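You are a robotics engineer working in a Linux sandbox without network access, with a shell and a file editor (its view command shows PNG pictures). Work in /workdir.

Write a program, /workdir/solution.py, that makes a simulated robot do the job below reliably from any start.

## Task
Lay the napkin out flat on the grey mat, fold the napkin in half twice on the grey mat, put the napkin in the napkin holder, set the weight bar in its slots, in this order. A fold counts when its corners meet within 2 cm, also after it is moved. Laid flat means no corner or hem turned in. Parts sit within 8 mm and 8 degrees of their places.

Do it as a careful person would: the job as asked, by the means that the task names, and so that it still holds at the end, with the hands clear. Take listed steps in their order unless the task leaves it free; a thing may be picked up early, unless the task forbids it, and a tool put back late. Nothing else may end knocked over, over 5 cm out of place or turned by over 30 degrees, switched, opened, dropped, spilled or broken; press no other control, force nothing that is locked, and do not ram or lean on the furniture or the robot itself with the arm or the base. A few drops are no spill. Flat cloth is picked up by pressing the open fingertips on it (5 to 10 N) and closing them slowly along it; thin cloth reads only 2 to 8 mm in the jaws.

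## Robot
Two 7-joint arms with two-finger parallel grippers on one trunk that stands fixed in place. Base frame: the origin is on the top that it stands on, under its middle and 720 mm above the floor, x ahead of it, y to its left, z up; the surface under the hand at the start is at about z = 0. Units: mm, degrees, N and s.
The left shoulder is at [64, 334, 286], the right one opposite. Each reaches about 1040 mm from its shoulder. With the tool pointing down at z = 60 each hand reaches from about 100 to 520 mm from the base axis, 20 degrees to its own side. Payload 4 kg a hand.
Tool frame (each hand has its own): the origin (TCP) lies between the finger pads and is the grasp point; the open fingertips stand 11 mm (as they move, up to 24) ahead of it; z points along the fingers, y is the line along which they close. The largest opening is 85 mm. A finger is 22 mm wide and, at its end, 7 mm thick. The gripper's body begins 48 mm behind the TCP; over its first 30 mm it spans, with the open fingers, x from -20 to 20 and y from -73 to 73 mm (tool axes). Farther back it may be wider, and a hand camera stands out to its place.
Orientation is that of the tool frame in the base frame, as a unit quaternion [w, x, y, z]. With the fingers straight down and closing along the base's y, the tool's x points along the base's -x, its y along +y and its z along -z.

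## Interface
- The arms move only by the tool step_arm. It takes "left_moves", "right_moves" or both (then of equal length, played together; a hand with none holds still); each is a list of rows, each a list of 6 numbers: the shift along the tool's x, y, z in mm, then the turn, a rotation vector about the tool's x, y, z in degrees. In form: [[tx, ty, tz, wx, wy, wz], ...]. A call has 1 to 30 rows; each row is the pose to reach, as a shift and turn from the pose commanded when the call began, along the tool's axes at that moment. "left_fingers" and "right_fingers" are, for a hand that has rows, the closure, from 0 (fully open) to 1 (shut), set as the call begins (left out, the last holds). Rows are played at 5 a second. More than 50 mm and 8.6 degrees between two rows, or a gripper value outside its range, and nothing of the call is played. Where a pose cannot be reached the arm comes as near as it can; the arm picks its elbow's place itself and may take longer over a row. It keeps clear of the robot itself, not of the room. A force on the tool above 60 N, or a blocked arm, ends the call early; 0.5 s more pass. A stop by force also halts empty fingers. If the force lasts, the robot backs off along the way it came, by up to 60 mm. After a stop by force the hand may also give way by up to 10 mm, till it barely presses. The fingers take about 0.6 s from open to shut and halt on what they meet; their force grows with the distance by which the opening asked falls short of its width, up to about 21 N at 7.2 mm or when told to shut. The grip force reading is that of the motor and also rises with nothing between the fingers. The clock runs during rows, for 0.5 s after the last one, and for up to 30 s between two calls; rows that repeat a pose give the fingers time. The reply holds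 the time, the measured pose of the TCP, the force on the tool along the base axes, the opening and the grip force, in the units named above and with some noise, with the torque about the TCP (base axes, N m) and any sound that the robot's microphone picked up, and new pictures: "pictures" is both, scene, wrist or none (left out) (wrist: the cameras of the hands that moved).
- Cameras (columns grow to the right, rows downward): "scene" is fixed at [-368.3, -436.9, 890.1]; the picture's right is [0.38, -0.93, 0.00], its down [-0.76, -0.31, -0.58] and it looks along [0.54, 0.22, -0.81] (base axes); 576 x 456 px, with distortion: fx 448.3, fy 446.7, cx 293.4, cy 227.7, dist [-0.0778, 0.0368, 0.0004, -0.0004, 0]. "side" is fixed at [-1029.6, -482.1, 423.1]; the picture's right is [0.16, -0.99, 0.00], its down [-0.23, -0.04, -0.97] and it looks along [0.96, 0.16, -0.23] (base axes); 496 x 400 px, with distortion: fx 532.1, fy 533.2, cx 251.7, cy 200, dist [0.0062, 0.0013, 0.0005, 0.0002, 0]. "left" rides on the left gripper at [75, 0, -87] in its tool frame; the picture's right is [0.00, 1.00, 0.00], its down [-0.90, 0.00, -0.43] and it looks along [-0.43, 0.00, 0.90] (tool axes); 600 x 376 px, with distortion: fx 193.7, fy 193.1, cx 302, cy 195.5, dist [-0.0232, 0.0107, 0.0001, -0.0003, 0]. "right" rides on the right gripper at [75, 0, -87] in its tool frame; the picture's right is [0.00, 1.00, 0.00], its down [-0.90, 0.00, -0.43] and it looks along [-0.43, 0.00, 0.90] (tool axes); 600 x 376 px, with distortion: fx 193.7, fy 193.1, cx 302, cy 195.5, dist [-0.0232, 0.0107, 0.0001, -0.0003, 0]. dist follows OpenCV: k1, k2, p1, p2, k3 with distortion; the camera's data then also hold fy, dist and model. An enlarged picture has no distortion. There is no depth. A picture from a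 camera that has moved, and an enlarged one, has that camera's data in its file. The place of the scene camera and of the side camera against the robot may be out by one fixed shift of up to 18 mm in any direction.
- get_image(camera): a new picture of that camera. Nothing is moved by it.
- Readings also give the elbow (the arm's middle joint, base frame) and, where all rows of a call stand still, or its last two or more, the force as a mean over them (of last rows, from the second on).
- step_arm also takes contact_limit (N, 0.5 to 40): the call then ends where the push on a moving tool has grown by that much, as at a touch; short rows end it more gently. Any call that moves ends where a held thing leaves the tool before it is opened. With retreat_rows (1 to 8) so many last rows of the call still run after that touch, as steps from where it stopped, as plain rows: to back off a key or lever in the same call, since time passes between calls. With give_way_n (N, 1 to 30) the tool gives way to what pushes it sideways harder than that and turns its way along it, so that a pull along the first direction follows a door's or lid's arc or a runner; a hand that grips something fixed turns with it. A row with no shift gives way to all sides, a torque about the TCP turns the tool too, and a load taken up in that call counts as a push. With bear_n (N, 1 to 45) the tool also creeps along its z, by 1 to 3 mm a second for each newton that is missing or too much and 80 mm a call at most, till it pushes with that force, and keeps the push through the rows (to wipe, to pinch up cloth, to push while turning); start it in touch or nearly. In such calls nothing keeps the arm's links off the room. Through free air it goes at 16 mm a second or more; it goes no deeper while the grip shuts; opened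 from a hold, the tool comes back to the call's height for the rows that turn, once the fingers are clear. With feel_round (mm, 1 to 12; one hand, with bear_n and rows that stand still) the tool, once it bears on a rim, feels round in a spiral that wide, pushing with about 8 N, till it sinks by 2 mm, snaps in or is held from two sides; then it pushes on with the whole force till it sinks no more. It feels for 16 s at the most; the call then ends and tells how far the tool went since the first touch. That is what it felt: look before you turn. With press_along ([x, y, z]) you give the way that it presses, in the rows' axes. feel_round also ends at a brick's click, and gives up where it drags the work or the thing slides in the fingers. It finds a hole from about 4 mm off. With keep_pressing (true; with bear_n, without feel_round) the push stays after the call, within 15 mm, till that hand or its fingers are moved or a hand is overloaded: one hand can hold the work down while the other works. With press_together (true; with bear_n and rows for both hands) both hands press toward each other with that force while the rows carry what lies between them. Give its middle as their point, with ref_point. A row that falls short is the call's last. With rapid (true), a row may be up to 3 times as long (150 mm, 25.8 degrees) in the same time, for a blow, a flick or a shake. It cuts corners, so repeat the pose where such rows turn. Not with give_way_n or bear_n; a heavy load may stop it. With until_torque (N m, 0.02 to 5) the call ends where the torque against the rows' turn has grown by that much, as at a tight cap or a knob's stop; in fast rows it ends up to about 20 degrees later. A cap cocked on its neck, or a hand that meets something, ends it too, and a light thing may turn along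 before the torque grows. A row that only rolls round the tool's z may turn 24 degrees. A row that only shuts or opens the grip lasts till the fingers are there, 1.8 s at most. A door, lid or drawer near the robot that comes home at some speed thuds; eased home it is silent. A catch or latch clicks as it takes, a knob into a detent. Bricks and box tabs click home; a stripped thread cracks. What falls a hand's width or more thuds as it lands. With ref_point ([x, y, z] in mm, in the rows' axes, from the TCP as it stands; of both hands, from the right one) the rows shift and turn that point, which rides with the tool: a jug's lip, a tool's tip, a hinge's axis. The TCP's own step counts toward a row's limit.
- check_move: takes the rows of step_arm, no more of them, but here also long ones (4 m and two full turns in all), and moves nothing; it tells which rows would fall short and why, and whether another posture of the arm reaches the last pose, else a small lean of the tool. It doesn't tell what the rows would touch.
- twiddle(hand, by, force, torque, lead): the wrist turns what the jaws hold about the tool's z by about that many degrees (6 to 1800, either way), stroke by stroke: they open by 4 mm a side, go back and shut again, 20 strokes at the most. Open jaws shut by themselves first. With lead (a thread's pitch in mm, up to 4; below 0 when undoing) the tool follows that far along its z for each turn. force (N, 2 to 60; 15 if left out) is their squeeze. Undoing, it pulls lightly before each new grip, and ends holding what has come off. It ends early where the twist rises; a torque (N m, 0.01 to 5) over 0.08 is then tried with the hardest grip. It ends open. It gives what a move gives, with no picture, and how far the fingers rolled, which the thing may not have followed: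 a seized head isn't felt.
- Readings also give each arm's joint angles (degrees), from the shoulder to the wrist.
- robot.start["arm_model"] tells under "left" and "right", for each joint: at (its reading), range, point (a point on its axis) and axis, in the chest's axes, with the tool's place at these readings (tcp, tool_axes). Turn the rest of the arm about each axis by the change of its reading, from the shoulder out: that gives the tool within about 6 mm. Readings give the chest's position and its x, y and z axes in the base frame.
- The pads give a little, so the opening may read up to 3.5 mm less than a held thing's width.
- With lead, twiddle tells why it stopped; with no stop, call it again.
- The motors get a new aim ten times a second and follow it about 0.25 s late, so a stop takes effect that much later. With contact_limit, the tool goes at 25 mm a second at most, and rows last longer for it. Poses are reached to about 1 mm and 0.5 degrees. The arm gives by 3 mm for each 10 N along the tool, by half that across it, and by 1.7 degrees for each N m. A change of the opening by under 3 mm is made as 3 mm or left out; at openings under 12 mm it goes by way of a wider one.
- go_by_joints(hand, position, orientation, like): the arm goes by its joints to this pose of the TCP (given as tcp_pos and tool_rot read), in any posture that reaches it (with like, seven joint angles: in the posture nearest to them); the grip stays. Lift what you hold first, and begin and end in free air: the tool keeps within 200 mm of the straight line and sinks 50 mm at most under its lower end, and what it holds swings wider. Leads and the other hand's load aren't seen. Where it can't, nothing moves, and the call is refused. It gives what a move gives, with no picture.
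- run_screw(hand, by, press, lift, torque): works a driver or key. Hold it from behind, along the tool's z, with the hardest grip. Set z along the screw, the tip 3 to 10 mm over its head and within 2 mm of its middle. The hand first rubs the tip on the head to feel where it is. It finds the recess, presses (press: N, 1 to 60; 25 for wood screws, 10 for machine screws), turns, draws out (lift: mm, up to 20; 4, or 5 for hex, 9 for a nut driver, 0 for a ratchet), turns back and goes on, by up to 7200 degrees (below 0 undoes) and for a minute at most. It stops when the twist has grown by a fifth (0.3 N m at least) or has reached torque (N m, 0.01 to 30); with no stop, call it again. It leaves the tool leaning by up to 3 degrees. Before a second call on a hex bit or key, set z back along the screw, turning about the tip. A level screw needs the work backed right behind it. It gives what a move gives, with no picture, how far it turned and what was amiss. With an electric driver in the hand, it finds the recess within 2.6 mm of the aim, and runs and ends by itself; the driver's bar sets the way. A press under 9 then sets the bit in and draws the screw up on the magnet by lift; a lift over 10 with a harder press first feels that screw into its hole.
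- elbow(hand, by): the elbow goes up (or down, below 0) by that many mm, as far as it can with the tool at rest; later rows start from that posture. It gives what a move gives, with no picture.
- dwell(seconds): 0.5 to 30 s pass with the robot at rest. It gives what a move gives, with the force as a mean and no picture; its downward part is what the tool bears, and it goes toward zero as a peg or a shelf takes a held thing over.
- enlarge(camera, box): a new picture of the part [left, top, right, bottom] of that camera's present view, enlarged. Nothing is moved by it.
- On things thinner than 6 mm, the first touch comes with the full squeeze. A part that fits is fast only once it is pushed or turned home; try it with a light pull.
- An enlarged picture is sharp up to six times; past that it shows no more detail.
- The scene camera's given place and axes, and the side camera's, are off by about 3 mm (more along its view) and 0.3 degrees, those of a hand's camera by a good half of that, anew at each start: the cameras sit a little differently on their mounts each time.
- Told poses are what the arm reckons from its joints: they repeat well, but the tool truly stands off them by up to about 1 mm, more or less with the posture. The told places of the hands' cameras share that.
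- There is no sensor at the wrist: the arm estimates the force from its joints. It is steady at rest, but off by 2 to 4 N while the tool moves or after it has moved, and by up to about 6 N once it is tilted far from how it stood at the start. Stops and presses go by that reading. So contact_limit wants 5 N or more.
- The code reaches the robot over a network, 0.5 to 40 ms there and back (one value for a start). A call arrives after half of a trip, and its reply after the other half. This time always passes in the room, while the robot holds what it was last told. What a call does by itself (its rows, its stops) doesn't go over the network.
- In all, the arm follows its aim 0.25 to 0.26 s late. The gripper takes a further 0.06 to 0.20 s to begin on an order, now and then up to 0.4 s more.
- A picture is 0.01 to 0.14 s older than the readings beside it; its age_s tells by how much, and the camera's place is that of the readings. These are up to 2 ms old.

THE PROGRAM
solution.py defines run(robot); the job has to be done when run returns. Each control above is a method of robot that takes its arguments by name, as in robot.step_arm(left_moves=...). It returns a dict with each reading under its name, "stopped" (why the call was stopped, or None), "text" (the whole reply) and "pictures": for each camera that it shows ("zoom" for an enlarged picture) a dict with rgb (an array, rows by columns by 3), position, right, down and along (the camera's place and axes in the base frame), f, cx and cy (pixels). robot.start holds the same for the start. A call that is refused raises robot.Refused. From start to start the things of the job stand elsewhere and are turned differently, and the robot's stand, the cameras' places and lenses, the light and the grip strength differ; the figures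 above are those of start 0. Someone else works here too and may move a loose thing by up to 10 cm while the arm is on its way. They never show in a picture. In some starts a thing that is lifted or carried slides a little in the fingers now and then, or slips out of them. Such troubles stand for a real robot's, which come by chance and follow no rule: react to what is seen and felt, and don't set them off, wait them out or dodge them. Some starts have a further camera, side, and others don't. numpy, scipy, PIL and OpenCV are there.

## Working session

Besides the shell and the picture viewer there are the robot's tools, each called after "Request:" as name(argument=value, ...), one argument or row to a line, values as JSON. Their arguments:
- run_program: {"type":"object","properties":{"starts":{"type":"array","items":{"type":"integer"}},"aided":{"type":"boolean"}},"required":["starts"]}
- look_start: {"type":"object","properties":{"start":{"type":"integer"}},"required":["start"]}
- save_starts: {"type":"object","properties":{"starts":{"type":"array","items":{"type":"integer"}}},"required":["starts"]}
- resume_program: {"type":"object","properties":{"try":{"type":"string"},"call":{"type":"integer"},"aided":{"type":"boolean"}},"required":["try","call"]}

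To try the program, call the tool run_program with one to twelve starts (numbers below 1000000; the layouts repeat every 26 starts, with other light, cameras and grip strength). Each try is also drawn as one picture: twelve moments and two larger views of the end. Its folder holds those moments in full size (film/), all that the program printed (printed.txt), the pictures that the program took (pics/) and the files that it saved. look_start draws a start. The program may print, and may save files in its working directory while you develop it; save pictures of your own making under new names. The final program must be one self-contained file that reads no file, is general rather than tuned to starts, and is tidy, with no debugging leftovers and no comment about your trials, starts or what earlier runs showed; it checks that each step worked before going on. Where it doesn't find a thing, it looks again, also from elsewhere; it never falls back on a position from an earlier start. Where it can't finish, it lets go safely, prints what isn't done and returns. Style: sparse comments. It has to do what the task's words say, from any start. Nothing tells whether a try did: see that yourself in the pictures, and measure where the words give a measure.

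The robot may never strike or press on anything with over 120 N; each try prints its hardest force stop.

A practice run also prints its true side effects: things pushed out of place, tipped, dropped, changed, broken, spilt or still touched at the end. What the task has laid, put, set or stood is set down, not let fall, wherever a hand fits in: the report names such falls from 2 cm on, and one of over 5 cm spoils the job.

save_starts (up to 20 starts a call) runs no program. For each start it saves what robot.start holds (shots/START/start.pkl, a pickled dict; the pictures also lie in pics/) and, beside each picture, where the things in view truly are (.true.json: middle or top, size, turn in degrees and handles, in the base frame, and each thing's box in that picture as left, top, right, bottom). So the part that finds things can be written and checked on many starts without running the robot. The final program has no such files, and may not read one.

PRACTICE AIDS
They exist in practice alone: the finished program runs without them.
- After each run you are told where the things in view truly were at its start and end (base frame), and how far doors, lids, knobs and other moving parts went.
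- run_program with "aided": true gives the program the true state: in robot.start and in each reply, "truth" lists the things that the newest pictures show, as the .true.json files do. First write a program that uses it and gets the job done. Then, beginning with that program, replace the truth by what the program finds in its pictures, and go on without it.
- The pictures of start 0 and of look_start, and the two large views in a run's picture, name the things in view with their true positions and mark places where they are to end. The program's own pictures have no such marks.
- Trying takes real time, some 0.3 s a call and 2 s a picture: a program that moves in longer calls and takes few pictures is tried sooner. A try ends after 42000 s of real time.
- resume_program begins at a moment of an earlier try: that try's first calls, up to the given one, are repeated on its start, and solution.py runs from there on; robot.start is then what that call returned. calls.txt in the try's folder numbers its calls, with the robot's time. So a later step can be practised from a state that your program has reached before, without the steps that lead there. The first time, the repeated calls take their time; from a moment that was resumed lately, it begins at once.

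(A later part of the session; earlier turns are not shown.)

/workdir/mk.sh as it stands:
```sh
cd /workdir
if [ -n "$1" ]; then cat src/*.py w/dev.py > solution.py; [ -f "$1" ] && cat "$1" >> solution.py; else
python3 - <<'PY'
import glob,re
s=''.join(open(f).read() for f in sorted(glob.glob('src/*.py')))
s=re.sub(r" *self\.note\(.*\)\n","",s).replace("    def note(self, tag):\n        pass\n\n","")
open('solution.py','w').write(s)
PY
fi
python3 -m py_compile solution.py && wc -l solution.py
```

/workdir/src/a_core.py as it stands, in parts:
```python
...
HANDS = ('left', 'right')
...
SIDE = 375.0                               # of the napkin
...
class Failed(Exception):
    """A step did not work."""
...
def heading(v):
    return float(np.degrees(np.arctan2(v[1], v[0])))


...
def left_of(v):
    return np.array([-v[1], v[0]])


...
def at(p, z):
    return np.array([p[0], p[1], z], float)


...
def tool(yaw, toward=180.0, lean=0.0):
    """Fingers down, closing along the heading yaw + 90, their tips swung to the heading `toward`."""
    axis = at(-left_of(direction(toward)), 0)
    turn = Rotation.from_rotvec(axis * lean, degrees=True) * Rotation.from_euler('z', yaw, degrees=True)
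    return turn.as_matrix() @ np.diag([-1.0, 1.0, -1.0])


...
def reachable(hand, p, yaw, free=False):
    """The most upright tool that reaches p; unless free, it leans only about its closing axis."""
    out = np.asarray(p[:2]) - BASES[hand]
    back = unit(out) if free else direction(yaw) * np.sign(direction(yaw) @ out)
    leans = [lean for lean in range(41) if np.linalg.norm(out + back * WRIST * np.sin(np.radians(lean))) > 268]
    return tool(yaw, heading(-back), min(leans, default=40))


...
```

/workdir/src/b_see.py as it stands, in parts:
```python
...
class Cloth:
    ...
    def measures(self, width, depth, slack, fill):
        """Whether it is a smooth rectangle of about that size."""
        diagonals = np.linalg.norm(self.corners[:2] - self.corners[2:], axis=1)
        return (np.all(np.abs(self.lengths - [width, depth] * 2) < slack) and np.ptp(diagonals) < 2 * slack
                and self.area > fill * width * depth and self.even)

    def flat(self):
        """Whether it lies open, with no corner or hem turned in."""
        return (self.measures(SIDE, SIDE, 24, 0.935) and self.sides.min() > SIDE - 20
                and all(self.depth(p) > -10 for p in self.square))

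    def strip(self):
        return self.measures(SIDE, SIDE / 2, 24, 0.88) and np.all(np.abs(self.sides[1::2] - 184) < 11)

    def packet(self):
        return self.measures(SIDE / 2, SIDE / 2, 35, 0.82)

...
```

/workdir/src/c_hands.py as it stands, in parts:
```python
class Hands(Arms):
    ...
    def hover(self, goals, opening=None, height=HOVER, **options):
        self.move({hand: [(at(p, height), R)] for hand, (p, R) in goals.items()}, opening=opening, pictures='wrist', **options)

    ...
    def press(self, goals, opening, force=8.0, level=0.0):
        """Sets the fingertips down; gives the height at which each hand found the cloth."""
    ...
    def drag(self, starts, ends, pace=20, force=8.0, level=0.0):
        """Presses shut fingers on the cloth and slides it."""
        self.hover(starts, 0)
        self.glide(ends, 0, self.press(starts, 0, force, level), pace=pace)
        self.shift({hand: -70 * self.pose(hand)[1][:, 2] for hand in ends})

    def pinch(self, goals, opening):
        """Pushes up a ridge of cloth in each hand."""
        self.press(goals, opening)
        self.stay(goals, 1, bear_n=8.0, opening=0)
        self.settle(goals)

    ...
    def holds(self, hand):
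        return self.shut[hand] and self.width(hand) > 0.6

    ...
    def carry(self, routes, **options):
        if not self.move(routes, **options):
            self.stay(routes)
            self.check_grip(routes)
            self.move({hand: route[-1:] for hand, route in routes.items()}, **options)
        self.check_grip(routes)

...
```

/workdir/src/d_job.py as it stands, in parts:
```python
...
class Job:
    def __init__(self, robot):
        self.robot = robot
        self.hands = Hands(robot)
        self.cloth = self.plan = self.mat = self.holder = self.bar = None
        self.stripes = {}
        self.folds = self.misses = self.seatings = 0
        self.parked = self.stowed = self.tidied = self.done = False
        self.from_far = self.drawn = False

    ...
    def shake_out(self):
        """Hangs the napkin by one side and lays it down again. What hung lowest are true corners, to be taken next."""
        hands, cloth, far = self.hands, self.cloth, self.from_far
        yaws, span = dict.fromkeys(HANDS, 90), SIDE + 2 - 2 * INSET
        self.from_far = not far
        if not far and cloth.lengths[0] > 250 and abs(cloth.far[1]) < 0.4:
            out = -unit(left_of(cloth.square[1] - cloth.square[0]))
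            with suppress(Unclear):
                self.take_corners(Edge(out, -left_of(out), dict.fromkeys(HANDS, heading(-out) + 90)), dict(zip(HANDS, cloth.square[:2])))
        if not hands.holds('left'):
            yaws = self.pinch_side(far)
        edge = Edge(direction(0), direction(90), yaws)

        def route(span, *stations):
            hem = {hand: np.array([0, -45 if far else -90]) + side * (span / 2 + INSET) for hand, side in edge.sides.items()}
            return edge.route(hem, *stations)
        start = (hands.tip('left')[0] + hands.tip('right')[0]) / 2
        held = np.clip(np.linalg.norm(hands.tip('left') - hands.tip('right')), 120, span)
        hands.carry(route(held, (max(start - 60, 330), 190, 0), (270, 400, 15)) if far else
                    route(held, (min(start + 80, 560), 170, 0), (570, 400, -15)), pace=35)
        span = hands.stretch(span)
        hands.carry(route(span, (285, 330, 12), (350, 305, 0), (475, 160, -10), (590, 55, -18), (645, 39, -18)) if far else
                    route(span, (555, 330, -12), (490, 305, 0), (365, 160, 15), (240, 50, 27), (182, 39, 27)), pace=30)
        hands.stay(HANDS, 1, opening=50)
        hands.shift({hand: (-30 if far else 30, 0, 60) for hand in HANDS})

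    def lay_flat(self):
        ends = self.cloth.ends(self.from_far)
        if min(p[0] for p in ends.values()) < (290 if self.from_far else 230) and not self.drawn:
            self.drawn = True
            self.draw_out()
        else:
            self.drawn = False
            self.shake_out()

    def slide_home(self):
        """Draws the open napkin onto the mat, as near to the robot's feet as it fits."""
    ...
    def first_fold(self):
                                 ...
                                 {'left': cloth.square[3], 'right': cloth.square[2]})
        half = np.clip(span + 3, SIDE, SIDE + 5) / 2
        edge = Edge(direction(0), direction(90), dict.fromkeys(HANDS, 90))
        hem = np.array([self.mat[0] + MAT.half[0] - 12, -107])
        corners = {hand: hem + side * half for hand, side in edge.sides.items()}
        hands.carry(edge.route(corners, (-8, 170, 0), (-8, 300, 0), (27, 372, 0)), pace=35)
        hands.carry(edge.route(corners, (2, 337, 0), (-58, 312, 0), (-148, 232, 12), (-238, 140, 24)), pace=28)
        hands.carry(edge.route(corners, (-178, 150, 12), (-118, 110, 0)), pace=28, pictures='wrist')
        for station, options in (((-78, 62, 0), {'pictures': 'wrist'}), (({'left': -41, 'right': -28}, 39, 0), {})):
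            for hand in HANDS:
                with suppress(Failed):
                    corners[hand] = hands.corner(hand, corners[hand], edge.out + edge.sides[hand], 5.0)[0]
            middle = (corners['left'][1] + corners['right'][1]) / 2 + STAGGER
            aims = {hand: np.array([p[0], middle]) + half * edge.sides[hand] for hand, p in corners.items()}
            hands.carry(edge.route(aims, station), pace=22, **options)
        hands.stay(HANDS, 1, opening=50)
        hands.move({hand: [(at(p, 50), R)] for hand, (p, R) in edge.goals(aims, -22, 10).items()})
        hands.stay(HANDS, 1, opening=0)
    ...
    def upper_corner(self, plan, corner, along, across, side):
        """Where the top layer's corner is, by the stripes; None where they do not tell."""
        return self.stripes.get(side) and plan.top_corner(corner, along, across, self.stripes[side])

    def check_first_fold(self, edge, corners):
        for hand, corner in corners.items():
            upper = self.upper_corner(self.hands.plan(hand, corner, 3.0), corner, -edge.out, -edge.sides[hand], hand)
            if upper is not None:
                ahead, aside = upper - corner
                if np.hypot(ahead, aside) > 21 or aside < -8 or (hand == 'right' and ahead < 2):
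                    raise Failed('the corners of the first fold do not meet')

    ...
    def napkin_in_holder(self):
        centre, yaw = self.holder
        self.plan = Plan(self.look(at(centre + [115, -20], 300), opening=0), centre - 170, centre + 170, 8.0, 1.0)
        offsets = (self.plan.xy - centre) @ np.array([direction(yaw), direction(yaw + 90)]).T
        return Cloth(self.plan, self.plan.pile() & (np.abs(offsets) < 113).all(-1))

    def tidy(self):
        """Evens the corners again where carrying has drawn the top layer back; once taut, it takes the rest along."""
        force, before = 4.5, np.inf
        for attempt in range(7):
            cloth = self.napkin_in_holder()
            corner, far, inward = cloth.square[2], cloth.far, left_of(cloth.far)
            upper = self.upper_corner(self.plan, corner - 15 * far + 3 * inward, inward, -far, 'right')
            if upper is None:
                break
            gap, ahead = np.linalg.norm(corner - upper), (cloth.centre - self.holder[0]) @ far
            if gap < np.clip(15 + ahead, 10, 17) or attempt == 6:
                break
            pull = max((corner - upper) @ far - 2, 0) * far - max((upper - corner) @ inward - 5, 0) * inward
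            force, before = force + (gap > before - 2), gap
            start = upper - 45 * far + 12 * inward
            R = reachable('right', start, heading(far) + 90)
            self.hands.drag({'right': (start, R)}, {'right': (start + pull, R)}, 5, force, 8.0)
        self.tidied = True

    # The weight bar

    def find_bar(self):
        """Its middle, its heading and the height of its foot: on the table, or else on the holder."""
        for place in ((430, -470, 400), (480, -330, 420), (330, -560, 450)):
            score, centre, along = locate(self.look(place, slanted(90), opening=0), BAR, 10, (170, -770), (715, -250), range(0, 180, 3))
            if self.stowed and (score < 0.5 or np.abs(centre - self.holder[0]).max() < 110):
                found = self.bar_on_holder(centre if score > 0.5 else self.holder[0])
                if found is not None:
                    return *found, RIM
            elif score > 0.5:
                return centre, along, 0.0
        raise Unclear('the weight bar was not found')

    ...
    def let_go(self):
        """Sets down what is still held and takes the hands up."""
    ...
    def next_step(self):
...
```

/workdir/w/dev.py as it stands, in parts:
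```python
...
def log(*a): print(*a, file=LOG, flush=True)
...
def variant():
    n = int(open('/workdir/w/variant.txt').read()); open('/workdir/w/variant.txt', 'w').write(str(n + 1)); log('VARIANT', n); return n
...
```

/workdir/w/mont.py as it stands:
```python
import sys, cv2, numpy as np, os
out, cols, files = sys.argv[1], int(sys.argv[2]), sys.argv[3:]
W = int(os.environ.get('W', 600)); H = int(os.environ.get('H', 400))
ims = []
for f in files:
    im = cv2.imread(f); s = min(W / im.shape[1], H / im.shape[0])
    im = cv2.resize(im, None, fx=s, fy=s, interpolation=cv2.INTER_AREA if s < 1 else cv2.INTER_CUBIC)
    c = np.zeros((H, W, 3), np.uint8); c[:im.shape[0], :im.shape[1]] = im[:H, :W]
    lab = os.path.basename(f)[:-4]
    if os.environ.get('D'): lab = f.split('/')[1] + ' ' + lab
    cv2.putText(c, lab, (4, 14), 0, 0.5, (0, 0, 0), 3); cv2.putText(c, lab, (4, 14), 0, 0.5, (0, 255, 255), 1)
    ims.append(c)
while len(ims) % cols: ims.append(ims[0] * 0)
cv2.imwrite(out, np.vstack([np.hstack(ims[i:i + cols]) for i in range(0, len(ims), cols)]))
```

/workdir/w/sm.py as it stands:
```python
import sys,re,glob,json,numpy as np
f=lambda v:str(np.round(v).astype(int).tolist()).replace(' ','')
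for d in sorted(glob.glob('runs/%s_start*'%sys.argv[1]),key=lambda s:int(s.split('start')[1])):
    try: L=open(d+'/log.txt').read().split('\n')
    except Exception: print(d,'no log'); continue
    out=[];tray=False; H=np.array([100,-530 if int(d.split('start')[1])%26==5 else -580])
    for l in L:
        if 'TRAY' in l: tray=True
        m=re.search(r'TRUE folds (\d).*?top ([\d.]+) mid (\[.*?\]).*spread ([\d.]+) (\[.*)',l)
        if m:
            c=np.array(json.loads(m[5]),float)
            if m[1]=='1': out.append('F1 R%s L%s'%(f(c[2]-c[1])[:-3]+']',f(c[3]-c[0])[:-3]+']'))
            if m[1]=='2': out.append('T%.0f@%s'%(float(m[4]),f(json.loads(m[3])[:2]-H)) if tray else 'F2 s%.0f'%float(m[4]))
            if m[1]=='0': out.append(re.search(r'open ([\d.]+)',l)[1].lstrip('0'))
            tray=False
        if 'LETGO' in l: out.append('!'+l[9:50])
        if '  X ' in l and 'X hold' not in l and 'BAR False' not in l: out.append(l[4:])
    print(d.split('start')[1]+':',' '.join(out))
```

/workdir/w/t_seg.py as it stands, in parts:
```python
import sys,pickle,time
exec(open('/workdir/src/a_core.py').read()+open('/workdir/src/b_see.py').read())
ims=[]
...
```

```bash
cd /workdir && python3 - <<'EOF'
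def sub(f,a,b):
    s=open(f).read(); assert s.count(a)==1,(f,a,s.count(a)); open(f,'w').write(s.replace(a,b))
J='src/d_job.py'; S='src/b_see.py'; C='src/c_hands.py'
s=open(J).read()
a=s.index("    def tidy(self):"); b=s.index("    # The weight bar")
s=s[:a]+'''    def tidy(self):
        """Evens the napkin's corners again where carrying has drawn the top layer back."""
        cloth = self.napkin_in_holder()
        corner, far, inward = cloth.square[2], cloth.far, left_of(cloth.far)
        force, gap = 4.5, np.inf
        for attempt in range(6):
            upper = self.upper_corner(self.plan, corner - 15 * far + 3 * inward, inward, -far, 'right')
            short, narrow = (0, 0) if upper is None else np.maximum(((corner - upper) @ far, (upper - corner) @ inward), 0)
            before, gap = gap, np.hypot(short, narrow)
            if gap < 14.5 or attempt == 5:
                break
            force += gap > before - 2
            start = upper - 45 * far + 12 * inward
            end = start + np.clip(short - 2, 0, 28) * far - max(narrow - 5, 0) * inward
            R = reachable('right', start, heading(far) + 90)
            self.hands.drag({'right': (start, R)}, {'right': (end, R)}, 5, force, 8.0)
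            cloth = self.napkin_in_holder()
        if gap > 24 or not cloth.measures(SIDE / 2, SIDE / 2, 45, 0.75):
            self.fetch()
            raise Failed('the napkin has come undone in the holder')
        self.tidied = True

    def fetch(self):
        """Draws the napkin out of the holder again."""
        hands, grip = self.hands, self.holder[0] + [55, 0]
        goal = {'right': (grip, reachable('right', grip, 90))}
        hands.hover(goal, 51)
        hands.pinch(goal, 51, 8.0)
        hands.carry({'right': [(at(grip, 120), goal['right'][1]), (at(grip + [280, 0], 140), tool(90))]}, pace=25)
        self.stowed, self.folds = False, 0

'''+s[b:]
open(J,'w').write(s)
sub(C,'''    def pinch(self, goals, opening):
        """Pushes up a ridge of cloth in each hand."""
        self.press(goals, opening)''','''    def pinch(self, goals, opening, level=0.0):
        """Pushes up a ridge of cloth in each hand."""
        self.press(goals, opening, level=level)''')
sub('w/dev.py','''def pinch(self, goals, opening):
    self.press(goals, opening);''','''def pinch(self, goals, opening, level=0.0):
    self.press(goals, opening, level=level);''')
sub(S,'''        """Whether it is a smooth rectangle of about that size."""''','''        """Whether it is a rectangle of about that size."""''')
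sub(S,'''        return (np.all(np.abs(self.lengths - [width, depth] * 2) < slack) and np.ptp(diagonals) < 2 * slack
                and self.area > fill * width * depth and self.even)''','''        return np.all(np.abs(self.lengths - [width, depth] * 2) < slack) and np.ptp(diagonals) < 2 * slack and self.area > fill * width * depth''')
sub(S,"return (self.measures(SIDE, SIDE, 24, 0.935) and","return (self.even and self.measures(SIDE, SIDE, 24, 0.935) and")
sub(S,"return self.measures(SIDE, SIDE / 2, 24, 0.88) and np.all(np.abs(self.sides[1::2] - 184) < 11)","return self.even and self.measures(SIDE, SIDE / 2, 24, 0.88) and np.all(np.abs(self.sides[1::2] - 181) < 14)")
sub(S,"return self.measures(SIDE / 2, SIDE / 2, 35, 0.82)","return self.even and self.measures(SIDE / 2, SIDE / 2, 35, 0.82)")
sub(J,'''        for station, options in (((-78, 62, 0), {'pictures': 'wrist'}), (({'left': -41, 'right': -28}, 39, 0), {})):
''','''        unfolding = {'left': -30, 'right': -20} if self.creased else {'left': -41, 'right': -28}
        for station, options in (((-78, 62, 0), {'pictures': 'wrist'}), ((unfolding, 39, 0), {})):
''')
sub(J,"self.from_far = self.drawn = False","self.from_far = self.drawn = self.creased = False")
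sub(J,"        self.from_far = not far\n","        self.from_far, self.creased = not far, self.creased or far\n")
sub(J,'''    def lay_flat(self):
        ends = self.cloth.ends(self.from_far)
        if min(p[0] for p in ends.values()) < (290 if self.from_far else 230) and not self.drawn:
''','''    def lay_flat(self):
        """Hanging undoes what is turned over; drawing to and fro unrolls what is turned under."""
        cloth = self.cloth
        self.rounds += self.from_far
        if self.from_far and cloth.measures(SIDE, SIDE, 70, 0.8) and abs(cloth.far[1]) < 0.3 and self.rounds % 3:
            self.from_far = False
            self.slide_home()
        elif min(p[0] for p in cloth.ends(self.from_far).values()) < (290 if self.from_far else 230) and not self.drawn:
''')
sub(J,"self.folds = self.misses = self.seatings = 0","self.folds = self.rounds = self.misses = self.seatings = 0")
sub(J,'''        if not hands.holds('left'):
            yaws''','''        if not any(map(hands.holds, HANDS)):
            yaws''')
EOF
grep -n "def next_step" -A22 src/d_job.py
```

```text
528:    def next_step(self):
529-        if self.stowed:
530-            return self.set_bar() if self.tidied else self.tidy()
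531-        cloth = self.survey()
532-        if not self.parked:
533-            self.park_bar()
534-        elif self.folds == 2 and cloth.packet():
535-            self.put_away()
536-        elif self.folds == 1 and cloth.strip():
537-            self.second_fold()
538-        elif not cloth.flat():
539-            self.folds = 0
540-            self.lay_flat()
541-        elif cloth.centre[0] > 280:
542-            self.skew()
543-            self.survey()
544-            self.slide_home()
545-        else:
546-            self.first_fold()
547-
548-    def undone(self):
549-        steps = (('lay the napkin flat and fold it', self.folds > 0), ('fold it again', self.folds > 1),
550-                 ('put it in the holder', self.tidied), ('set the weight bar in its slots', self.done))
```

```bash
cd /workdir && cat > w/e17.py <<'EOF'

def run(robot):
    job = Job(robot); kind = [0, 0, 1, 2][variant() % 4]; armed = [True]
    log('  X KIND', kind)
    if kind == 0:
        def cff(edge, corners):
            if armed[0]: armed[0] = False; raise Failed('forced')
            Job.check_first_fold(job, edge, corners)
        job.check_first_fold = cff
    n = 0
    while n < 24 and not job.tidied:
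        n += not armed[0]
        try:
            if armed[0] and kind == 1 and job.stowed:
                armed[0] = False; job.fetch(); raise Failed('forced')
            if armed[0] and kind == 2 and job.folds == 2: armed[0] = False; job.folds = 0
            job.next_step()
        except (Failed, robot.Refused) as e:
            try: job.let_go()
            except (Failed, robot.Refused) as e2: log('  X letgo failed', e2)
_sh = Job.slide_home
def sh_(self):
    log('  X slide'); _sh(self)
Job.slide_home = sh_
EOF
echo 0 > w/variant.txt; sh mk.sh w/e17.py; sed -i 's/\[:-3\]+'"']'"'//g; s/f(c\[2\]-c\[1\])/f((c[2]-c[1])[:2])/; s/f(c\[3\]-c\[0\])/f((c[3]-c[0])[:2])/' w/sm.py; python3 w/sm.py 185 | head -1
```

```text
1432 solution.py
112: .52 .52 draw .76 near 1.0 .98 .98 F1 R[8,5] L[3,3] F2 s18 drift 0.9/1.1 T38@[-3,0] T14@[8,0] BAR True [100.0,-580.0,35.0] -90.0 0
```

Request:
run_program(
  starts=[124,125,126,127,128,129,130,131,132,133,134,135],
  aided=true,
)

```text
start 124: the program ran to its end; ended at 506 s after 265 calls; force stops 0; side effects: none; picture: runs/186_start124/film.png
truly, at the start (base frame, mm): napkin middle [206.0, -129.0, 11.0], its own corners [[112.0, 58.0, 1.0], [46.0, -214.0, 1.0], [200.0, -282.0, 4.0], [368.0, 8.0, 4.0]], 58% lying open; grey mat top [182.0, -180.0, 0.0], turned -90.0 degrees; napkin holder top [100.0, -580.0, 4.0], turned -90.0 degrees; weight bar middle [277.0, -476.0, 17.0], turned -90.0 degrees; napkin holder middle [100.0, -580.0, 21.0], turned -90.0 degrees
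truly, at the end (base frame, mm): napkin middle [97.0, -575.0, 8.0], its own corners [[184.0, -659.0, 10.0], [201.0, -667.0, 5.0], [204.0, -655.0, 7.0], [164.0, -663.0, 8.0]], 28% lying open; grey mat top [182.0, -180.0, 0.0], turned -90.0 degrees; napkin holder top [100.0, -580.0, 4.0], turned -90.0 degrees; weight bar middle [599.0, -569.0, 17.0], turned 90.0 degrees; napkin holder middle [100.0, -580.0, 21.0], turned -90.0 degrees

start 125: the program ran to its end; ended at 1072 s after 476 calls; force stops 0; side effects: none; picture: runs/186_start125/film.png
truly, at the start (base frame, mm): napkin middle [215.0, -169.0, 11.0], its own corners [[146.0, 22.0, 1.0], [54.0, -237.0, 1.0], [178.0, -331.0, 14.0], [307.0, -50.0, 4.0]], 51% lying open; grey mat top [182.0, -180.0, 0.0], turned -90.0 degrees; napkin holder top [100.0, -580.0, 4.0], turned -90.0 degrees; weight bar middle [275.0, -540.0, 17.0], turned -88.0 degrees
truly, at the end (base frame, mm): napkin middle [456.0, -31.0, 1.0], its own corners [[262.0, -225.0, 1.0], [638.0, -211.0, 1.0], [639.0, 153.0, 1.0], [300.0, 113.0, 1.0]], 98% lying open; grey mat top [182.0, -180.0, 0.0], turned -90.0 degrees; napkin holder top [100.0, -580.0, 4.0], turned -90.0 degrees; weight bar middle [604.0, -571.0, 17.0], turned 90.0 degrees; plate rack leaflet middle [404.0, 120.0, -172.0], turned -90.0 degrees

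start 126: the program ran to its end; ended at 426 s after 216 calls; force stops 0; side effects: none; picture: runs/186_start126/film.png
truly, at the start (base frame, mm): napkin middle [252.0, -140.0, 12.0], its own corners [[91.0, -24.0, 1.0], [150.0, -290.0, 1.0], [294.0, -282.0, 10.0], [325.0, 57.0, 27.0]], 52% lying open; grey mat top [182.0, -180.0, 0.0], turned -90.0 degrees; napkin holder top [100.0, -580.0, 4.0], turned -90.0 degrees; weight bar middle [291.0, -479.0, 17.0], turned -89.0 degrees; napkin holder middle [100.0, -580.0, 21.0], turned -90.0 degrees
truly, at the end (base frame, mm): napkin middle [90.0, -577.0, 8.0], its own corners [[186.0, -653.0, 5.0], [181.0, -660.0, 11.0], [192.0, -658.0, 9.0], [187.0, -666.0, 5.0]], 27% lying open; grey mat top [182.0, -180.0, 0.0], turned -90.0 degrees; napkin holder top [100.0, -580.0, 4.0], turned -90.0 degrees; weight bar middle [598.0, -571.0, 17.0], turned 90.0 degrees; napkin holder middle [100.0, -580.0, 21.0], turned -90.0 degrees

start 127: the program ran to its end; ended at 1060 s after 487 calls; force stops 0; side effects: none; picture: runs/186_start127/film.png
truly, at the start (base frame, mm): napkin middle [185.0, -159.0, 10.0], its own corners [[74.0, 9.0, 1.0], [41.0, -262.0, 1.0], [164.0, -279.0, 13.0], [278.0, -26.0, 2.0]], 54% lying open; grey mat top [182.0, -180.0, 0.0], turned -90.0 degrees; napkin holder top [100.0, -580.0, 4.0], turned -90.0 degrees; weight bar middle [272.0, -549.0, 17.0], turned -89.0 degrees; napkin holder middle [100.0, -580.0, 21.0], turned -90.0 degrees
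truly, at the end (base frame, mm): napkin middle [334.0, -87.0, 2.0], its own corners [[151.0, -284.0, 1.0], [470.0, -246.0, 2.0], [464.0, 101.0, 4.0], [148.0, 89.0, 2.0]], 90% lying open; grey mat top [182.0, -180.0, 0.0], turned -90.0 degrees; napkin holder top [100.0, -580.0, 4.0], turned -90.0 degrees; weight bar middle [601.0, -571.0, 17.0], turned 90.0 degrees; napkin holder middle [100.0, -580.0, 21.0], turned -90.0 degrees; plate rack leaflet middle [404.0, 120.0, -172.0], turned -90.0 degrees; fittings case leaflet middle [404.0, -480.0, -172.0], turned -90.0 degrees

start 128: the program ran to its end; ended at 1169 s after 532 calls; force stops 0; side effects: none; picture: runs/186_start128/film.png
truly, at the start (base frame, mm): napkin middle [266.0, -130.0, 12.0], its own corners [[101.0, -7.0, 1.0], [161.0, -273.0, 1.0], [314.0, -282.0, 11.0], [296.0, -13.0, 34.0]], 52% lying open; grey mat top [182.0, -180.0, 0.0], turned -90.0 degrees; napkin holder top [100.0, -580.0, 4.0], turned -90.0 degrees; weight bar middle [294.0, -608.0, 17.0], turned -114.0 degrees; napkin holder middle [100.0, -580.0, 21.0], turned -90.0 degrees
truly, at the end (base frame, mm): napkin middle [457.0, -48.0, 1.0], its own corners [[640.0, 153.0, 1.0], [639.0, -202.0, 18.0], [287.0, -246.0, 1.0], [271.0, 127.0, 14.0]], 100% lying open; grey mat top [182.0, -180.0, 0.0], turned -90.0 degrees; napkin holder top [100.0, -580.0, 4.0], turned -90.0 degrees; weight bar middle [600.0, -570.0, 17.0], turned 91.0 degrees; plate rack leaflet middle [404.0, 120.0, -172.0], turned -90.0 degrees

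start 129: the program ran to its end; ended at 440 s after 219 calls; force stops 0; side effects: none; picture: runs/186_start129/film.png
truly, at the start (base frame, mm): napkin middle [247.0, -68.0, 10.0], its own corners [[165.0, 106.0, 1.0], [92.0, -159.0, 2.0], [211.0, -177.0, 2.0], [344.0, 56.0, 4.0]], 53% lying open; grey mat top [182.0, -180.0, 0.0], turned -90.0 degrees; napkin holder top [100.0, -580.0, 4.0], turned -90.0 degrees; weight bar middle [290.0, -459.0, 17.0], turned -103.0 degrees; napkin holder middle [100.0, -580.0, 21.0], turned -90.0 degrees
truly, at the end (base frame, mm): napkin middle [94.0, -572.0, 8.0], its own corners [[196.0, -649.0, 5.0], [81.0, -658.0, 14.0], [110.0, -665.0, 15.0], [190.0, -672.0, 6.0]], 26% lying open; grey mat top [182.0, -180.0, 0.0], turned -90.0 degrees; napkin holder top [100.0, -580.0, 4.0], turned -90.0 degrees; weight bar middle [605.0, -572.0, 17.0], turned 90.0 degrees; napkin holder middle [100.0, -580.0, 21.0], turned -90.0 degrees

start 130: the program ran to its end; ended at 426 s after 219 calls; force stops 0; side effects: none; picture: runs/186_start130/film.png
truly, at the start (base frame, mm): napkin middle [184.0, -89.0, 10.0], its own corners [[99.0, 96.0, 8.0], [20.0, -163.0, 1.0], [156.0, -241.0, 4.0], [326.0, 29.0, 2.0]], 57% lying open; grey mat top [182.0, -180.0, 0.0], turned -90.0 degrees; napkin holder top [100.0, -580.0, 4.0], turned -90.0 degrees; weight bar middle [299.0, -519.0, 17.0], turned -112.0 degrees
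truly, at the end (base frame, mm): napkin middle [99.0, -584.0, 9.0], its own corners [[190.0, -665.0, 5.0], [181.0, -672.0, 11.0], [194.0, -670.0, 12.0], [194.0, -680.0, 5.0]], 26% lying open; grey mat top [182.0, -180.0, 0.0], turned -90.0 degrees; napkin holder top [100.0, -580.0, 4.0], turned -90.0 degrees; weight bar middle [599.0, -571.0, 17.0], turned 90.0 degrees; napkin holder middle [100.0, -580.0, 21.0], turned -90.0 degrees

start 131: the program ran to its end; ended at 459 s after 243 calls; force stops 0; side effects: none; picture: runs/186_start131/film.png
truly, at the start (base frame, mm): napkin middle [239.0, -159.0, 11.0], its own corners [[129.0, 10.0, 8.0], [87.0, -256.0, 1.0], [210.0, -273.0, 13.0], [341.0, -21.0, 1.0]], 53% lying open; grey mat top [182.0, -180.0, 0.0], turned -90.0 degrees; napkin holder top [100.0, -580.0, 4.0], turned -90.0 degrees; weight bar middle [267.0, -630.0, 17.0], turned 90.0 degrees; napkin holder middle [100.0, -580.0, 21.0], turned -90.0 degrees
truly, at the end (base frame, mm): napkin middle [101.0, -587.0, 8.0], its own corners [[190.0, -674.0, 5.0], [180.0, -673.0, 13.0], [195.0, -669.0, 12.0], [191.0, -691.0, 5.0]], 27% lying open; grey mat top [182.0, -180.0, 0.0], turned -90.0 degrees; napkin holder top [100.0, -580.0, 4.0], turned -90.0 degrees; weight bar middle [600.0, -570.0, 17.0], turned -89.0 degrees; napkin holder middle [100.0, -580.0, 21.0], turned -90.0 degrees

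start 132: the program ran to its end; ended at 474 s after 245 calls; force stops 0; side effects: none; picture: runs/186_start132/film.png
truly, at the start (base frame, mm): napkin middle [209.0, -63.0, 10.0], its own corners [[65.0, 79.0, 1.0], [72.0, -196.0, 1.0], [211.0, -198.0, 12.0], [352.0, 112.0, 24.0]], 56% lying open; grey mat top [182.0, -180.0, 0.0], turned -90.0 degrees; napkin holder top [100.0, -580.0, 4.0], turned -90.0 degrees; weight bar middle [273.0, -563.0, 17.0], turned -83.0 degrees
truly, at the end (base frame, mm): napkin middle [93.0, -576.0, 8.0], its own corners [[184.0, -662.0, 6.0], [170.0, -665.0, 9.0], [181.0, -669.0, 9.0], [180.0, -677.0, 5.0]], 26% lying open; grey mat top [182.0, -180.0, 0.0], turned -90.0 degrees; napkin holder top [100.0, -580.0, 4.0], turned -90.0 degrees; weight bar middle [600.0, -571.0, 17.0], turned 90.0 degrees; napkin holder middle [100.0, -580.0, 21.0], turned -90.0 degrees

start 133: the program ran to its end; ended at 420 s after 210 calls; force stops 0; side effects: none; picture: runs/186_start133/film.png
truly, at the start (base frame, mm): napkin middle [221.0, -142.0, 11.0], its own corners [[81.0, -4.0, 1.0], [103.0, -277.0, 1.0], [221.0, -274.0, 2.0], [278.0, 8.0, 2.0]], 53% lying open; grey mat top [182.0, -180.0, 0.0], turned -90.0 degrees; napkin holder top [100.0, -580.0, 4.0], turned -90.0 degrees; weight bar middle [293.0, -529.0, 17.0], turned -82.0 degrees; napkin holder middle [100.0, -580.0, 21.0], turned -90.0 degrees
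truly, at the end (base frame, mm): napkin middle [88.0, -586.0, 8.0], its own corners [[176.0, -677.0, 6.0], [84.0, -671.0, 13.0], [99.0, -673.0, 14.0], [171.0, -688.0, 8.0]], 26% lying open; grey mat top [182.0, -180.0, 0.0], turned -90.0 degrees; napkin holder top [100.0, -580.0, 4.0], turned -90.0 degrees; weight bar middle [601.0, -572.0, 17.0], turned 90.0 degrees; napkin holder middle [100.0, -580.0, 21.0], turned -90.0 degrees

start 134: the program ran to its end; ended at 1118 s after 478 calls; force stops 0; side effects: none; picture: runs/186_start134/film.png
truly, at the start (base frame, mm): napkin middle [215.0, -120.0, 10.0], its own corners [[74.0, 35.0, 1.0], [73.0, -244.0, 1.0], [212.0, -250.0, 13.0], [299.0, 18.0, 2.0]], 57% lying open; grey mat top [182.0, -180.0, 0.0], turned -90.0 degrees; napkin holder top [100.0, -580.0, 4.0], turned -90.0 degrees; weight bar middle [283.0, -641.0, 17.0], turned 79.0 degrees; napkin holder middle [100.0, -580.0, 21.0], turned -90.0 degrees
truly, at the end (base frame, mm): napkin middle [476.0, -45.0, 1.0], its own corners [[300.0, -254.0, 2.0], [307.0, 93.0, 1.0], [642.0, 155.0, 6.0], [639.0, -189.0, 3.0]], 98% lying open; grey mat top [182.0, -180.0, 0.0], turned -90.0 degrees; napkin holder top [100.0, -580.0, 4.0], turned -90.0 degrees; weight bar middle [602.0, -570.0, 17.0], turned -90.0 degrees; plate rack leaflet middle [404.0, 120.0, -172.0], turned -90.0 degrees

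start 135: the program ran to its end; ended at 662 s after 319 calls; force stops 0; side effects: none; picture: runs/186_start135/film.png
truly, at the start (base frame, mm): napkin middle [235.0, -65.0, 12.0], its own corners [[85.0, 71.0, 14.0], [97.0, -201.0, 1.0], [256.0, -192.0, 2.0], [367.0, 108.0, 3.0]], 56% lying open; grey mat top [182.0, -130.0, 0.0], turned -90.0 degrees; napkin holder top [100.0, -530.0, 4.0], turned -90.0 degrees; weight bar middle [296.0, -474.0, 17.0], turned -77.0 degrees
truly, at the end (base frame, mm): napkin middle [99.0, -527.0, 8.0], its own corners [[189.0, -621.0, 12.0], [191.0, -606.0, 7.0], [195.0, -601.0, 7.0], [180.0, -628.0, 5.0]], 27% lying open; grey mat top [182.0, -130.0, 0.0], turned -90.0 degrees; napkin holder top [100.0, -530.0, 4.0], turned -90.0 degrees; weight bar middle [598.0, -573.0, 17.0], turned 89.0 degrees; napkin holder middle [100.0, -530.0, 21.0], turned -90.0 degrees
```

```bash
cd /workdir; python3 w/sm.py 186 | sed 's/KIND \([012]\) .[0-9]* .*draw .[0-9]* near 1.0 .[0-9]* slide/K\1/' | cut -c1-520
```

```text
124: K2 .98 F1 R[10,9] L[0,5] .26 far .72 near .99 .96 slide .97 F1 R[14,-1] L[10,4] !the right hand holds only one layer F1 R[13,-3] L[10,3] F2 s17 drift 9.4/3.5 T38@[-4,6] T41@[-3,5]
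125: K1 .98 weak l F1 R[10,10] L[3,5] F2 s14 drift 6.9/1.7 !forced .45 far .48 near .61 far .57 near .72 far .84 near .91 slide .89 draw .96 near .94 slide .92 draw .96 near .95 far .89 near .88 slide .9 draw .97 near .91 slide .9 draw .98 near .88 far .88 near .92 slide .89 draw
126: K0 .99 !forced .51 far .95 near 1.0 .97 slide .98 F1 R[16,4] L[11,7] F2 s12 drift 3.2/2.4 T32@[-15,3] T13@[-10,3]
127: K1 .98 F1 R[8,6] L[3,8] F2 s14 drift 6.4/5.4 !forced .52 far .45 near .54 far .65 near .73 far .7 near .85 slide .97 F1 R[-9,9] L[31,-3] far .93 near .94 far .84 near .96 slide .99 draw .99 near .98 slide .99 draw .99 near 1.0 far !the fingers are empty .86 far .85 near .9 slide .89 draw .89 near
128: K1 .99 F1 R[4,5] L[6,0] F2 s8 drift 4.4/2.0 !forced .5 far .47 near !the fingers are empty .34 far .51 near .82 far .97 .97 slide .98 F1 R[17,-6] L[18,-5] far .47 near .4 far weak r .45 near .52 far .56 near .68 far .88 near .96 slide 1.0 !the corners of the first fold do not meet .51 far .91 near .96 slide .99 draw 1.0 near .97 slide .99 draw
129: K0 .98 weak l !forced .51 far .92 near 1.0 .96 slide .97 slide !an arm could not reach its place .97 F1 R[0,0] L[17,1] F2 s107 drift 4.6/8.8 T122@[-9,9] T116@[-6,8]
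130: K0 .98 !forced .51 far .92 near 1.0 .97 slide .98 F1 R[17,7] L[11,7] F2 s13 drift 4.5/2.7 T34@[-6,-3] T16@[-1,-4]
131: K0 .98 !forced .52 far .93 near 1.0 .99 slide .98 F1 R[16,4] L[-7,2] F2 s24 drift 5.2/1.2 T30@[-5,-2] T30@[-5,-2] T26@[-4,-3] T26@[-4,-3] T26@[-4,-3] T23@[1,-7]
132: K0 .97 !forced .5 far .91 near 1.0 .98 slide .98 F1 R[11,0] L[13,0] F2 s14 drift 6.9/7.8 T37@[-12,6] T18@[-8,5] T16@[-8,5] T17@[-7,4] T16@[-7,4]
133: K0 .98 !forced .52 far .91 near 1.0 .98 slide .98 F1 R[14,1] L[-7,-1] F2 s71 drift 1.8/-4.7 T103@[-15,-5] T92@[-12,-6]
134: K2 .99 F1 R[12,7] L[2,7] .27 far .27 near !an arm was stopped: stopped in row 12 (le .27 far .25 near .41 far .59 near .65 far weak r weak r .53 near weak r !the fingers are empty .25 far .31 near .4 far .63 near .96 slide .95 draw .97 near .89 slide .9 draw .97 near .9 far .88 near .91 slide .9 draw .98 near .93 slide .92 draw
135: K2 .98 F1 R[5,6] L[1,8] .26 far .25 near !an arm could not reach its place .21 far .36 near .85 far .91 near weak l .99 .95 slide .97 F1 R[14,0] L[4,4] F2 s31 drift 4.5/2.3 T51@[-6,2] T39@[-4,2] T31@[-1,3]
```

```bash
cd /workdir && for s in 129 133 131 135 124; do grep "  S \|TRUE folds [12]" runs/186_start$s/log.txt | grep -v "corner seen" | tail -n +1 | awk '/TRUE folds 1/{b=""} {b=b"\n"$0} END{print b}' | sed 's/open.*spread//' | cut -c1-130 | head -5; done; grep -h "STOP" runs/186_start134/log.txt | sed 's/ | .*STOP/ STOP/' | cut -c1-220 | head -3; fs=""; for s in 129 133 131 135 124; do fs="$fs $(ls runs/186_start$s/*survey.png | sort -V | tail -2) $(ls runs/186_start$s/*heldl.png | sort -V | tail -1) $(ls runs/186_start$s/*_oc.png | sort -V | tail -1) $(ls runs/186_start$s/*tray.png | sort -V | tail -1) $(ls runs/186_start$s/*up.png | sort -V | tail -1)"; done; D=1 W=230 H=210 python3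 w/mont.py w/m0.png 6 $fs
```

```text
   TRUE folds 1  374.3 [[412,77,4],[414,-296,1],[414,-296,2],[429,78,2]]
  S around   c1-tip [85,-42,-19] c2-c1 [8,1,3] c1-c0 [-18,-358,40] c3-c0 [22,-4,0] w 64.8 1.9 c0 [414,74,1]
  S held     c1-tip [18,-14,12] c2-c1 [-3,-7,7] c1-c0 [-8,-365,21] c3-c0 [21,-7,0] w 1.9 1.9 c0 [413,72,1]
   TRUE folds 2  107.0 [[413,73,1],[423,-33,12],[426,-9,15],[436,66,1]]

   TRUE folds 1  375.1 [[404,76,1],[400,-299,6],[414,-298,1],[397,75,2]]
  S around   c1-tip [87,-44,-13] c2-c1 [8,6,1] c1-c0 [-25,-357,45] c3-c0 [-6,-3,1] w 63.6 2.0 c0 [405,70,1]
  S held     c1-tip [19,-17,14] c2-c1 [-2,-5,6] c1-c0 [-8,-362,19] c3-c0 [-6,-3,0] w 2.0 2.0 c0 [403,68,4]
   TRUE folds 2  71.0 [[402,71,1],[394,1,10],[393,10,11],[408,60,1]]

   TRUE folds 1  379.0 [[405,75,1],[400,-302,6],[416,-298,1],[398,77,1]]
  S around   c1-tip [85,-45,-13] c2-c1 [19,30,-4] c1-c0 [-27,-357,45] c3-c0 [-6,-2,1] w 64.0 1.9 c0 [406,68,1]
  S held     c1-tip [20,-15,13] c2-c1 [-1,-4,5] c1-c0 [-5,-362,21] c3-c0 [-5,-2,1] w 1.9 1.9 c0 [405,67,1]
   TRUE folds 2  23.6 [[408,64,1],[395,59,20],[396,66,18],[400,59,2]]

   TRUE folds 1  373.4 [[401,80,3],[391,-289,14],[405,-289,9],[405,84,3]]
  S around   c1-tip [65,-55,-7] c2-c1 [29,54,20] c1-c0 [-47,-341,49] c3-c0 [4,-4,-2] w 64.0 2.0 c0 [399,62,4]
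  S held     c1-tip [35,-23,10] c2-c1 [-7,-13,8] c1-c0 [-15,-358,15] c3-c0 [4,-3,-2] w 1.6 2.0 c0 [399,62,4]
   TRUE folds 2  30.9 [[400,58,1],[425,40,3],[418,60,10],[404,55,1]]

   TRUE folds 1  375.3 [[408,68,5],[390,-301,5],[403,-304,1],[418,71,1]]
  S around   c1-tip [79,-46,-12] c2-c1 [17,6,0] c1-c0 [-41,-342,43] c3-c0 [10,1,-4] w 64.0 1.9 c0 [408,59,5]
  S held     c1-tip [16,-16,13] c2-c1 [6,-5,5] c1-c0 [-24,-356,16] c3-c0 [10,-1,-5] w 1.9 1.9 c0 [406,58,6]
   TRUE folds 2  17.2 [[404,53,2],[403,44,7],[410,56,7],[417,52,1]]
lower_bar:5      t31.4 r42 l[380,-9,396] F[-1,-1,2] w85.1 r[605,-571,16] F[0,-1,0] w24.9 STOP  5 (right hand): the force on the tool changed by as much as was asked; the commanded pose now l
apart:30         t242.9 r732 l[271,23,396] F[1,-4,0] w2.1 r[272,-115,396] F[1,3,-1] w3.6 STOP  5 (right hand): the force on the tool changed by as much as was asked; the commanded pose now l
hover:12         t272.4 r802 l[537,28,85] F[0,-2,2] w40.5 r[526,-105,91] F[2,0,-1] w39.5 STOP  12 (left hand): the arm was blocked (arm near the other arm); the commanded pose is now the mea
```

View /workdir/w/m0.png

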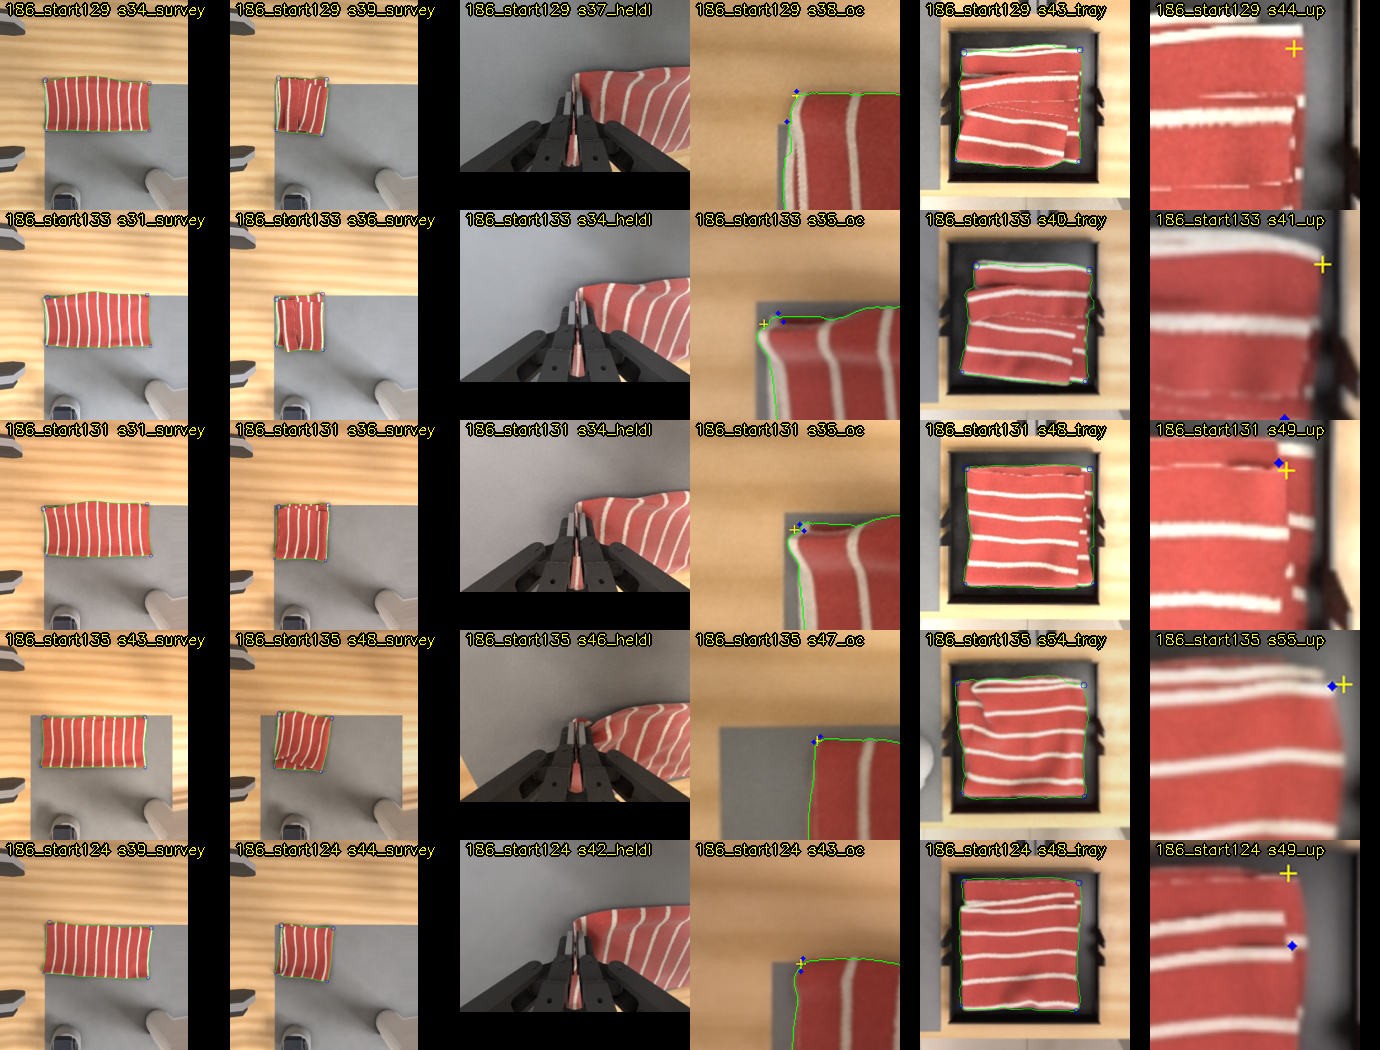

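```bash
cd /workdir && for s in 186_start129 186_start133 186_start131 186_start130 185_start113; do echo $s; grep "^second_fold\|corner seen" runs/$s/log.txt | tail -5 | sed 's/ t[0-9.]* r[0-9]* / /; s/ F\[[^]]*\]//g' | cut -c1-150; done
```

```text
186_start129
  S corner seen [431.3  65.3] true [[413,72,1],[434,65,1]]
second_fold:11   l[274,25,24] w1.9 r[409,25,11] w1.9 | [[413,73,1],[427,34,29],[425,39,35],[437,67,1]] 0.27 47.0
second_fold:1    l[274,24,24] w55.5 r[410,24,18] w23.9 | [[413,73,1],[414,32,44],[418,34,46],[436,66,1]] 0.27 46.0
second_fold:9    l[274,24,24] w55.5 r[409,75,80] w23.9 | [[413,73,1],[423,-33,12],[426,-9,15],[436,66,1]] 0.27 28.0
second_fold:7    l[274,25,24] w55.5 r[470,-200,170] w23.9 | [[413,73,1],[423,-33,12],[426,-9,15],[436,66,1]] 0.27 28.0
186_start133
  S corner seen [396.3  77.9] true [[403,68,4],[397,64,4]]
second_fold:11   l[233,34,24] w2.0 r[376,36,11] w2.0 | [[402,70,1],[394,47,31],[393,50,34],[406,59,2]] 0.24 50.0
second_fold:1    l[233,34,24] w56.4 r[375,37,17] w24.1 | [[402,71,1],[378,41,45],[383,42,44],[407,60,2]] 0.25 50.0
second_fold:8    l[233,34,24] w56.4 r[375,86,80] w24.1 | [[402,71,1],[394,1,9],[393,10,11],[408,60,1]] 0.25 48.0
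second_fold:8    l[233,34,24] w56.4 r[470,-200,170] w24.1 | [[402,71,1],[394,1,9],[393,10,11],[408,60,1]] 0.25 48.0
186_start131
  S corner seen [401.3  70.6] true [[405,67,1],[400,64,2]]
second_fold:11   l[236,27,24] w1.9 r[380,31,13] w2.4 | [[407,64,1],[399,42,32],[398,43,34],[399,57,1]] 0.26 50.0
second_fold:1    l[236,27,24] w56.8 r[380,29,18] w24.3 | [[408,64,1],[393,45,37],[394,47,40],[400,59,2]] 0.26 45.0
second_fold:9    l[236,27,24] w56.8 r[380,80,81] w24.3 | [[408,64,1],[395,59,20],[396,66,18],[400,59,2]] 0.26 45.0
second_fold:7    l[236,27,24] w56.8 r[471,-199,171] w24.3 | [[408,64,1],[395,59,20],[396,66,18],[400,59,2]] 0.26 45.0
186_start130
  S corner seen [415.9  75.4] true [[407,70,5],[418,73,1]]
second_fold:11   l[249,28,24] w2.0 r[397,35,14] w2.0 | [[408,70,1],[414,48,36],[413,50,38],[418,73,1]] 0.26 51.0
second_fold:1    l[249,28,24] w56.8 r[395,33,18] w24.0 | [[407,70,4],[411,50,41],[410,52,43],[418,73,1]] 0.26 55.0
second_fold:9    l[249,28,24] w56.8 r[395,84,81] w24.0 | [[408,71,1],[414,71,6],[416,78,6],[420,74,1]] 0.26 55.0
second_fold:7    l[249,28,24] w56.8 r[470,-199,169] w24.0 | [[408,71,1],[414,71,6],[416,78,6],[420,74,1]] 0.26 55.0
185_start113
  S corner seen [405.3  73.5] true [[403,68,1],[406,71,1]]
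second_fold:11   l[241,28,25] w1.7 r[384,32,12] w2.0 | [[409,64,1],[401,46,37],[402,47,36],[412,67,1]] 0.25 41.0
second_fold:1    l[241,28,24] w56.8 r[385,31,18] w24.1 | [[409,64,1],[400,51,34],[403,52,34],[411,68,1]] 0.25 39.0
second_fold:9    l[241,27,24] w56.8 r[384,83,80] w24.1 | [[409,64,1],[405,63,8],[407,67,7],[413,68,1]] 0.26 39.0
second_fold:8    l[241,27,24] w56.8 r[470,-198,170] w24.1 | [[409,64,1],[405,63,8],[407,67,7],[413,68,1]] 0.26 39.0
```

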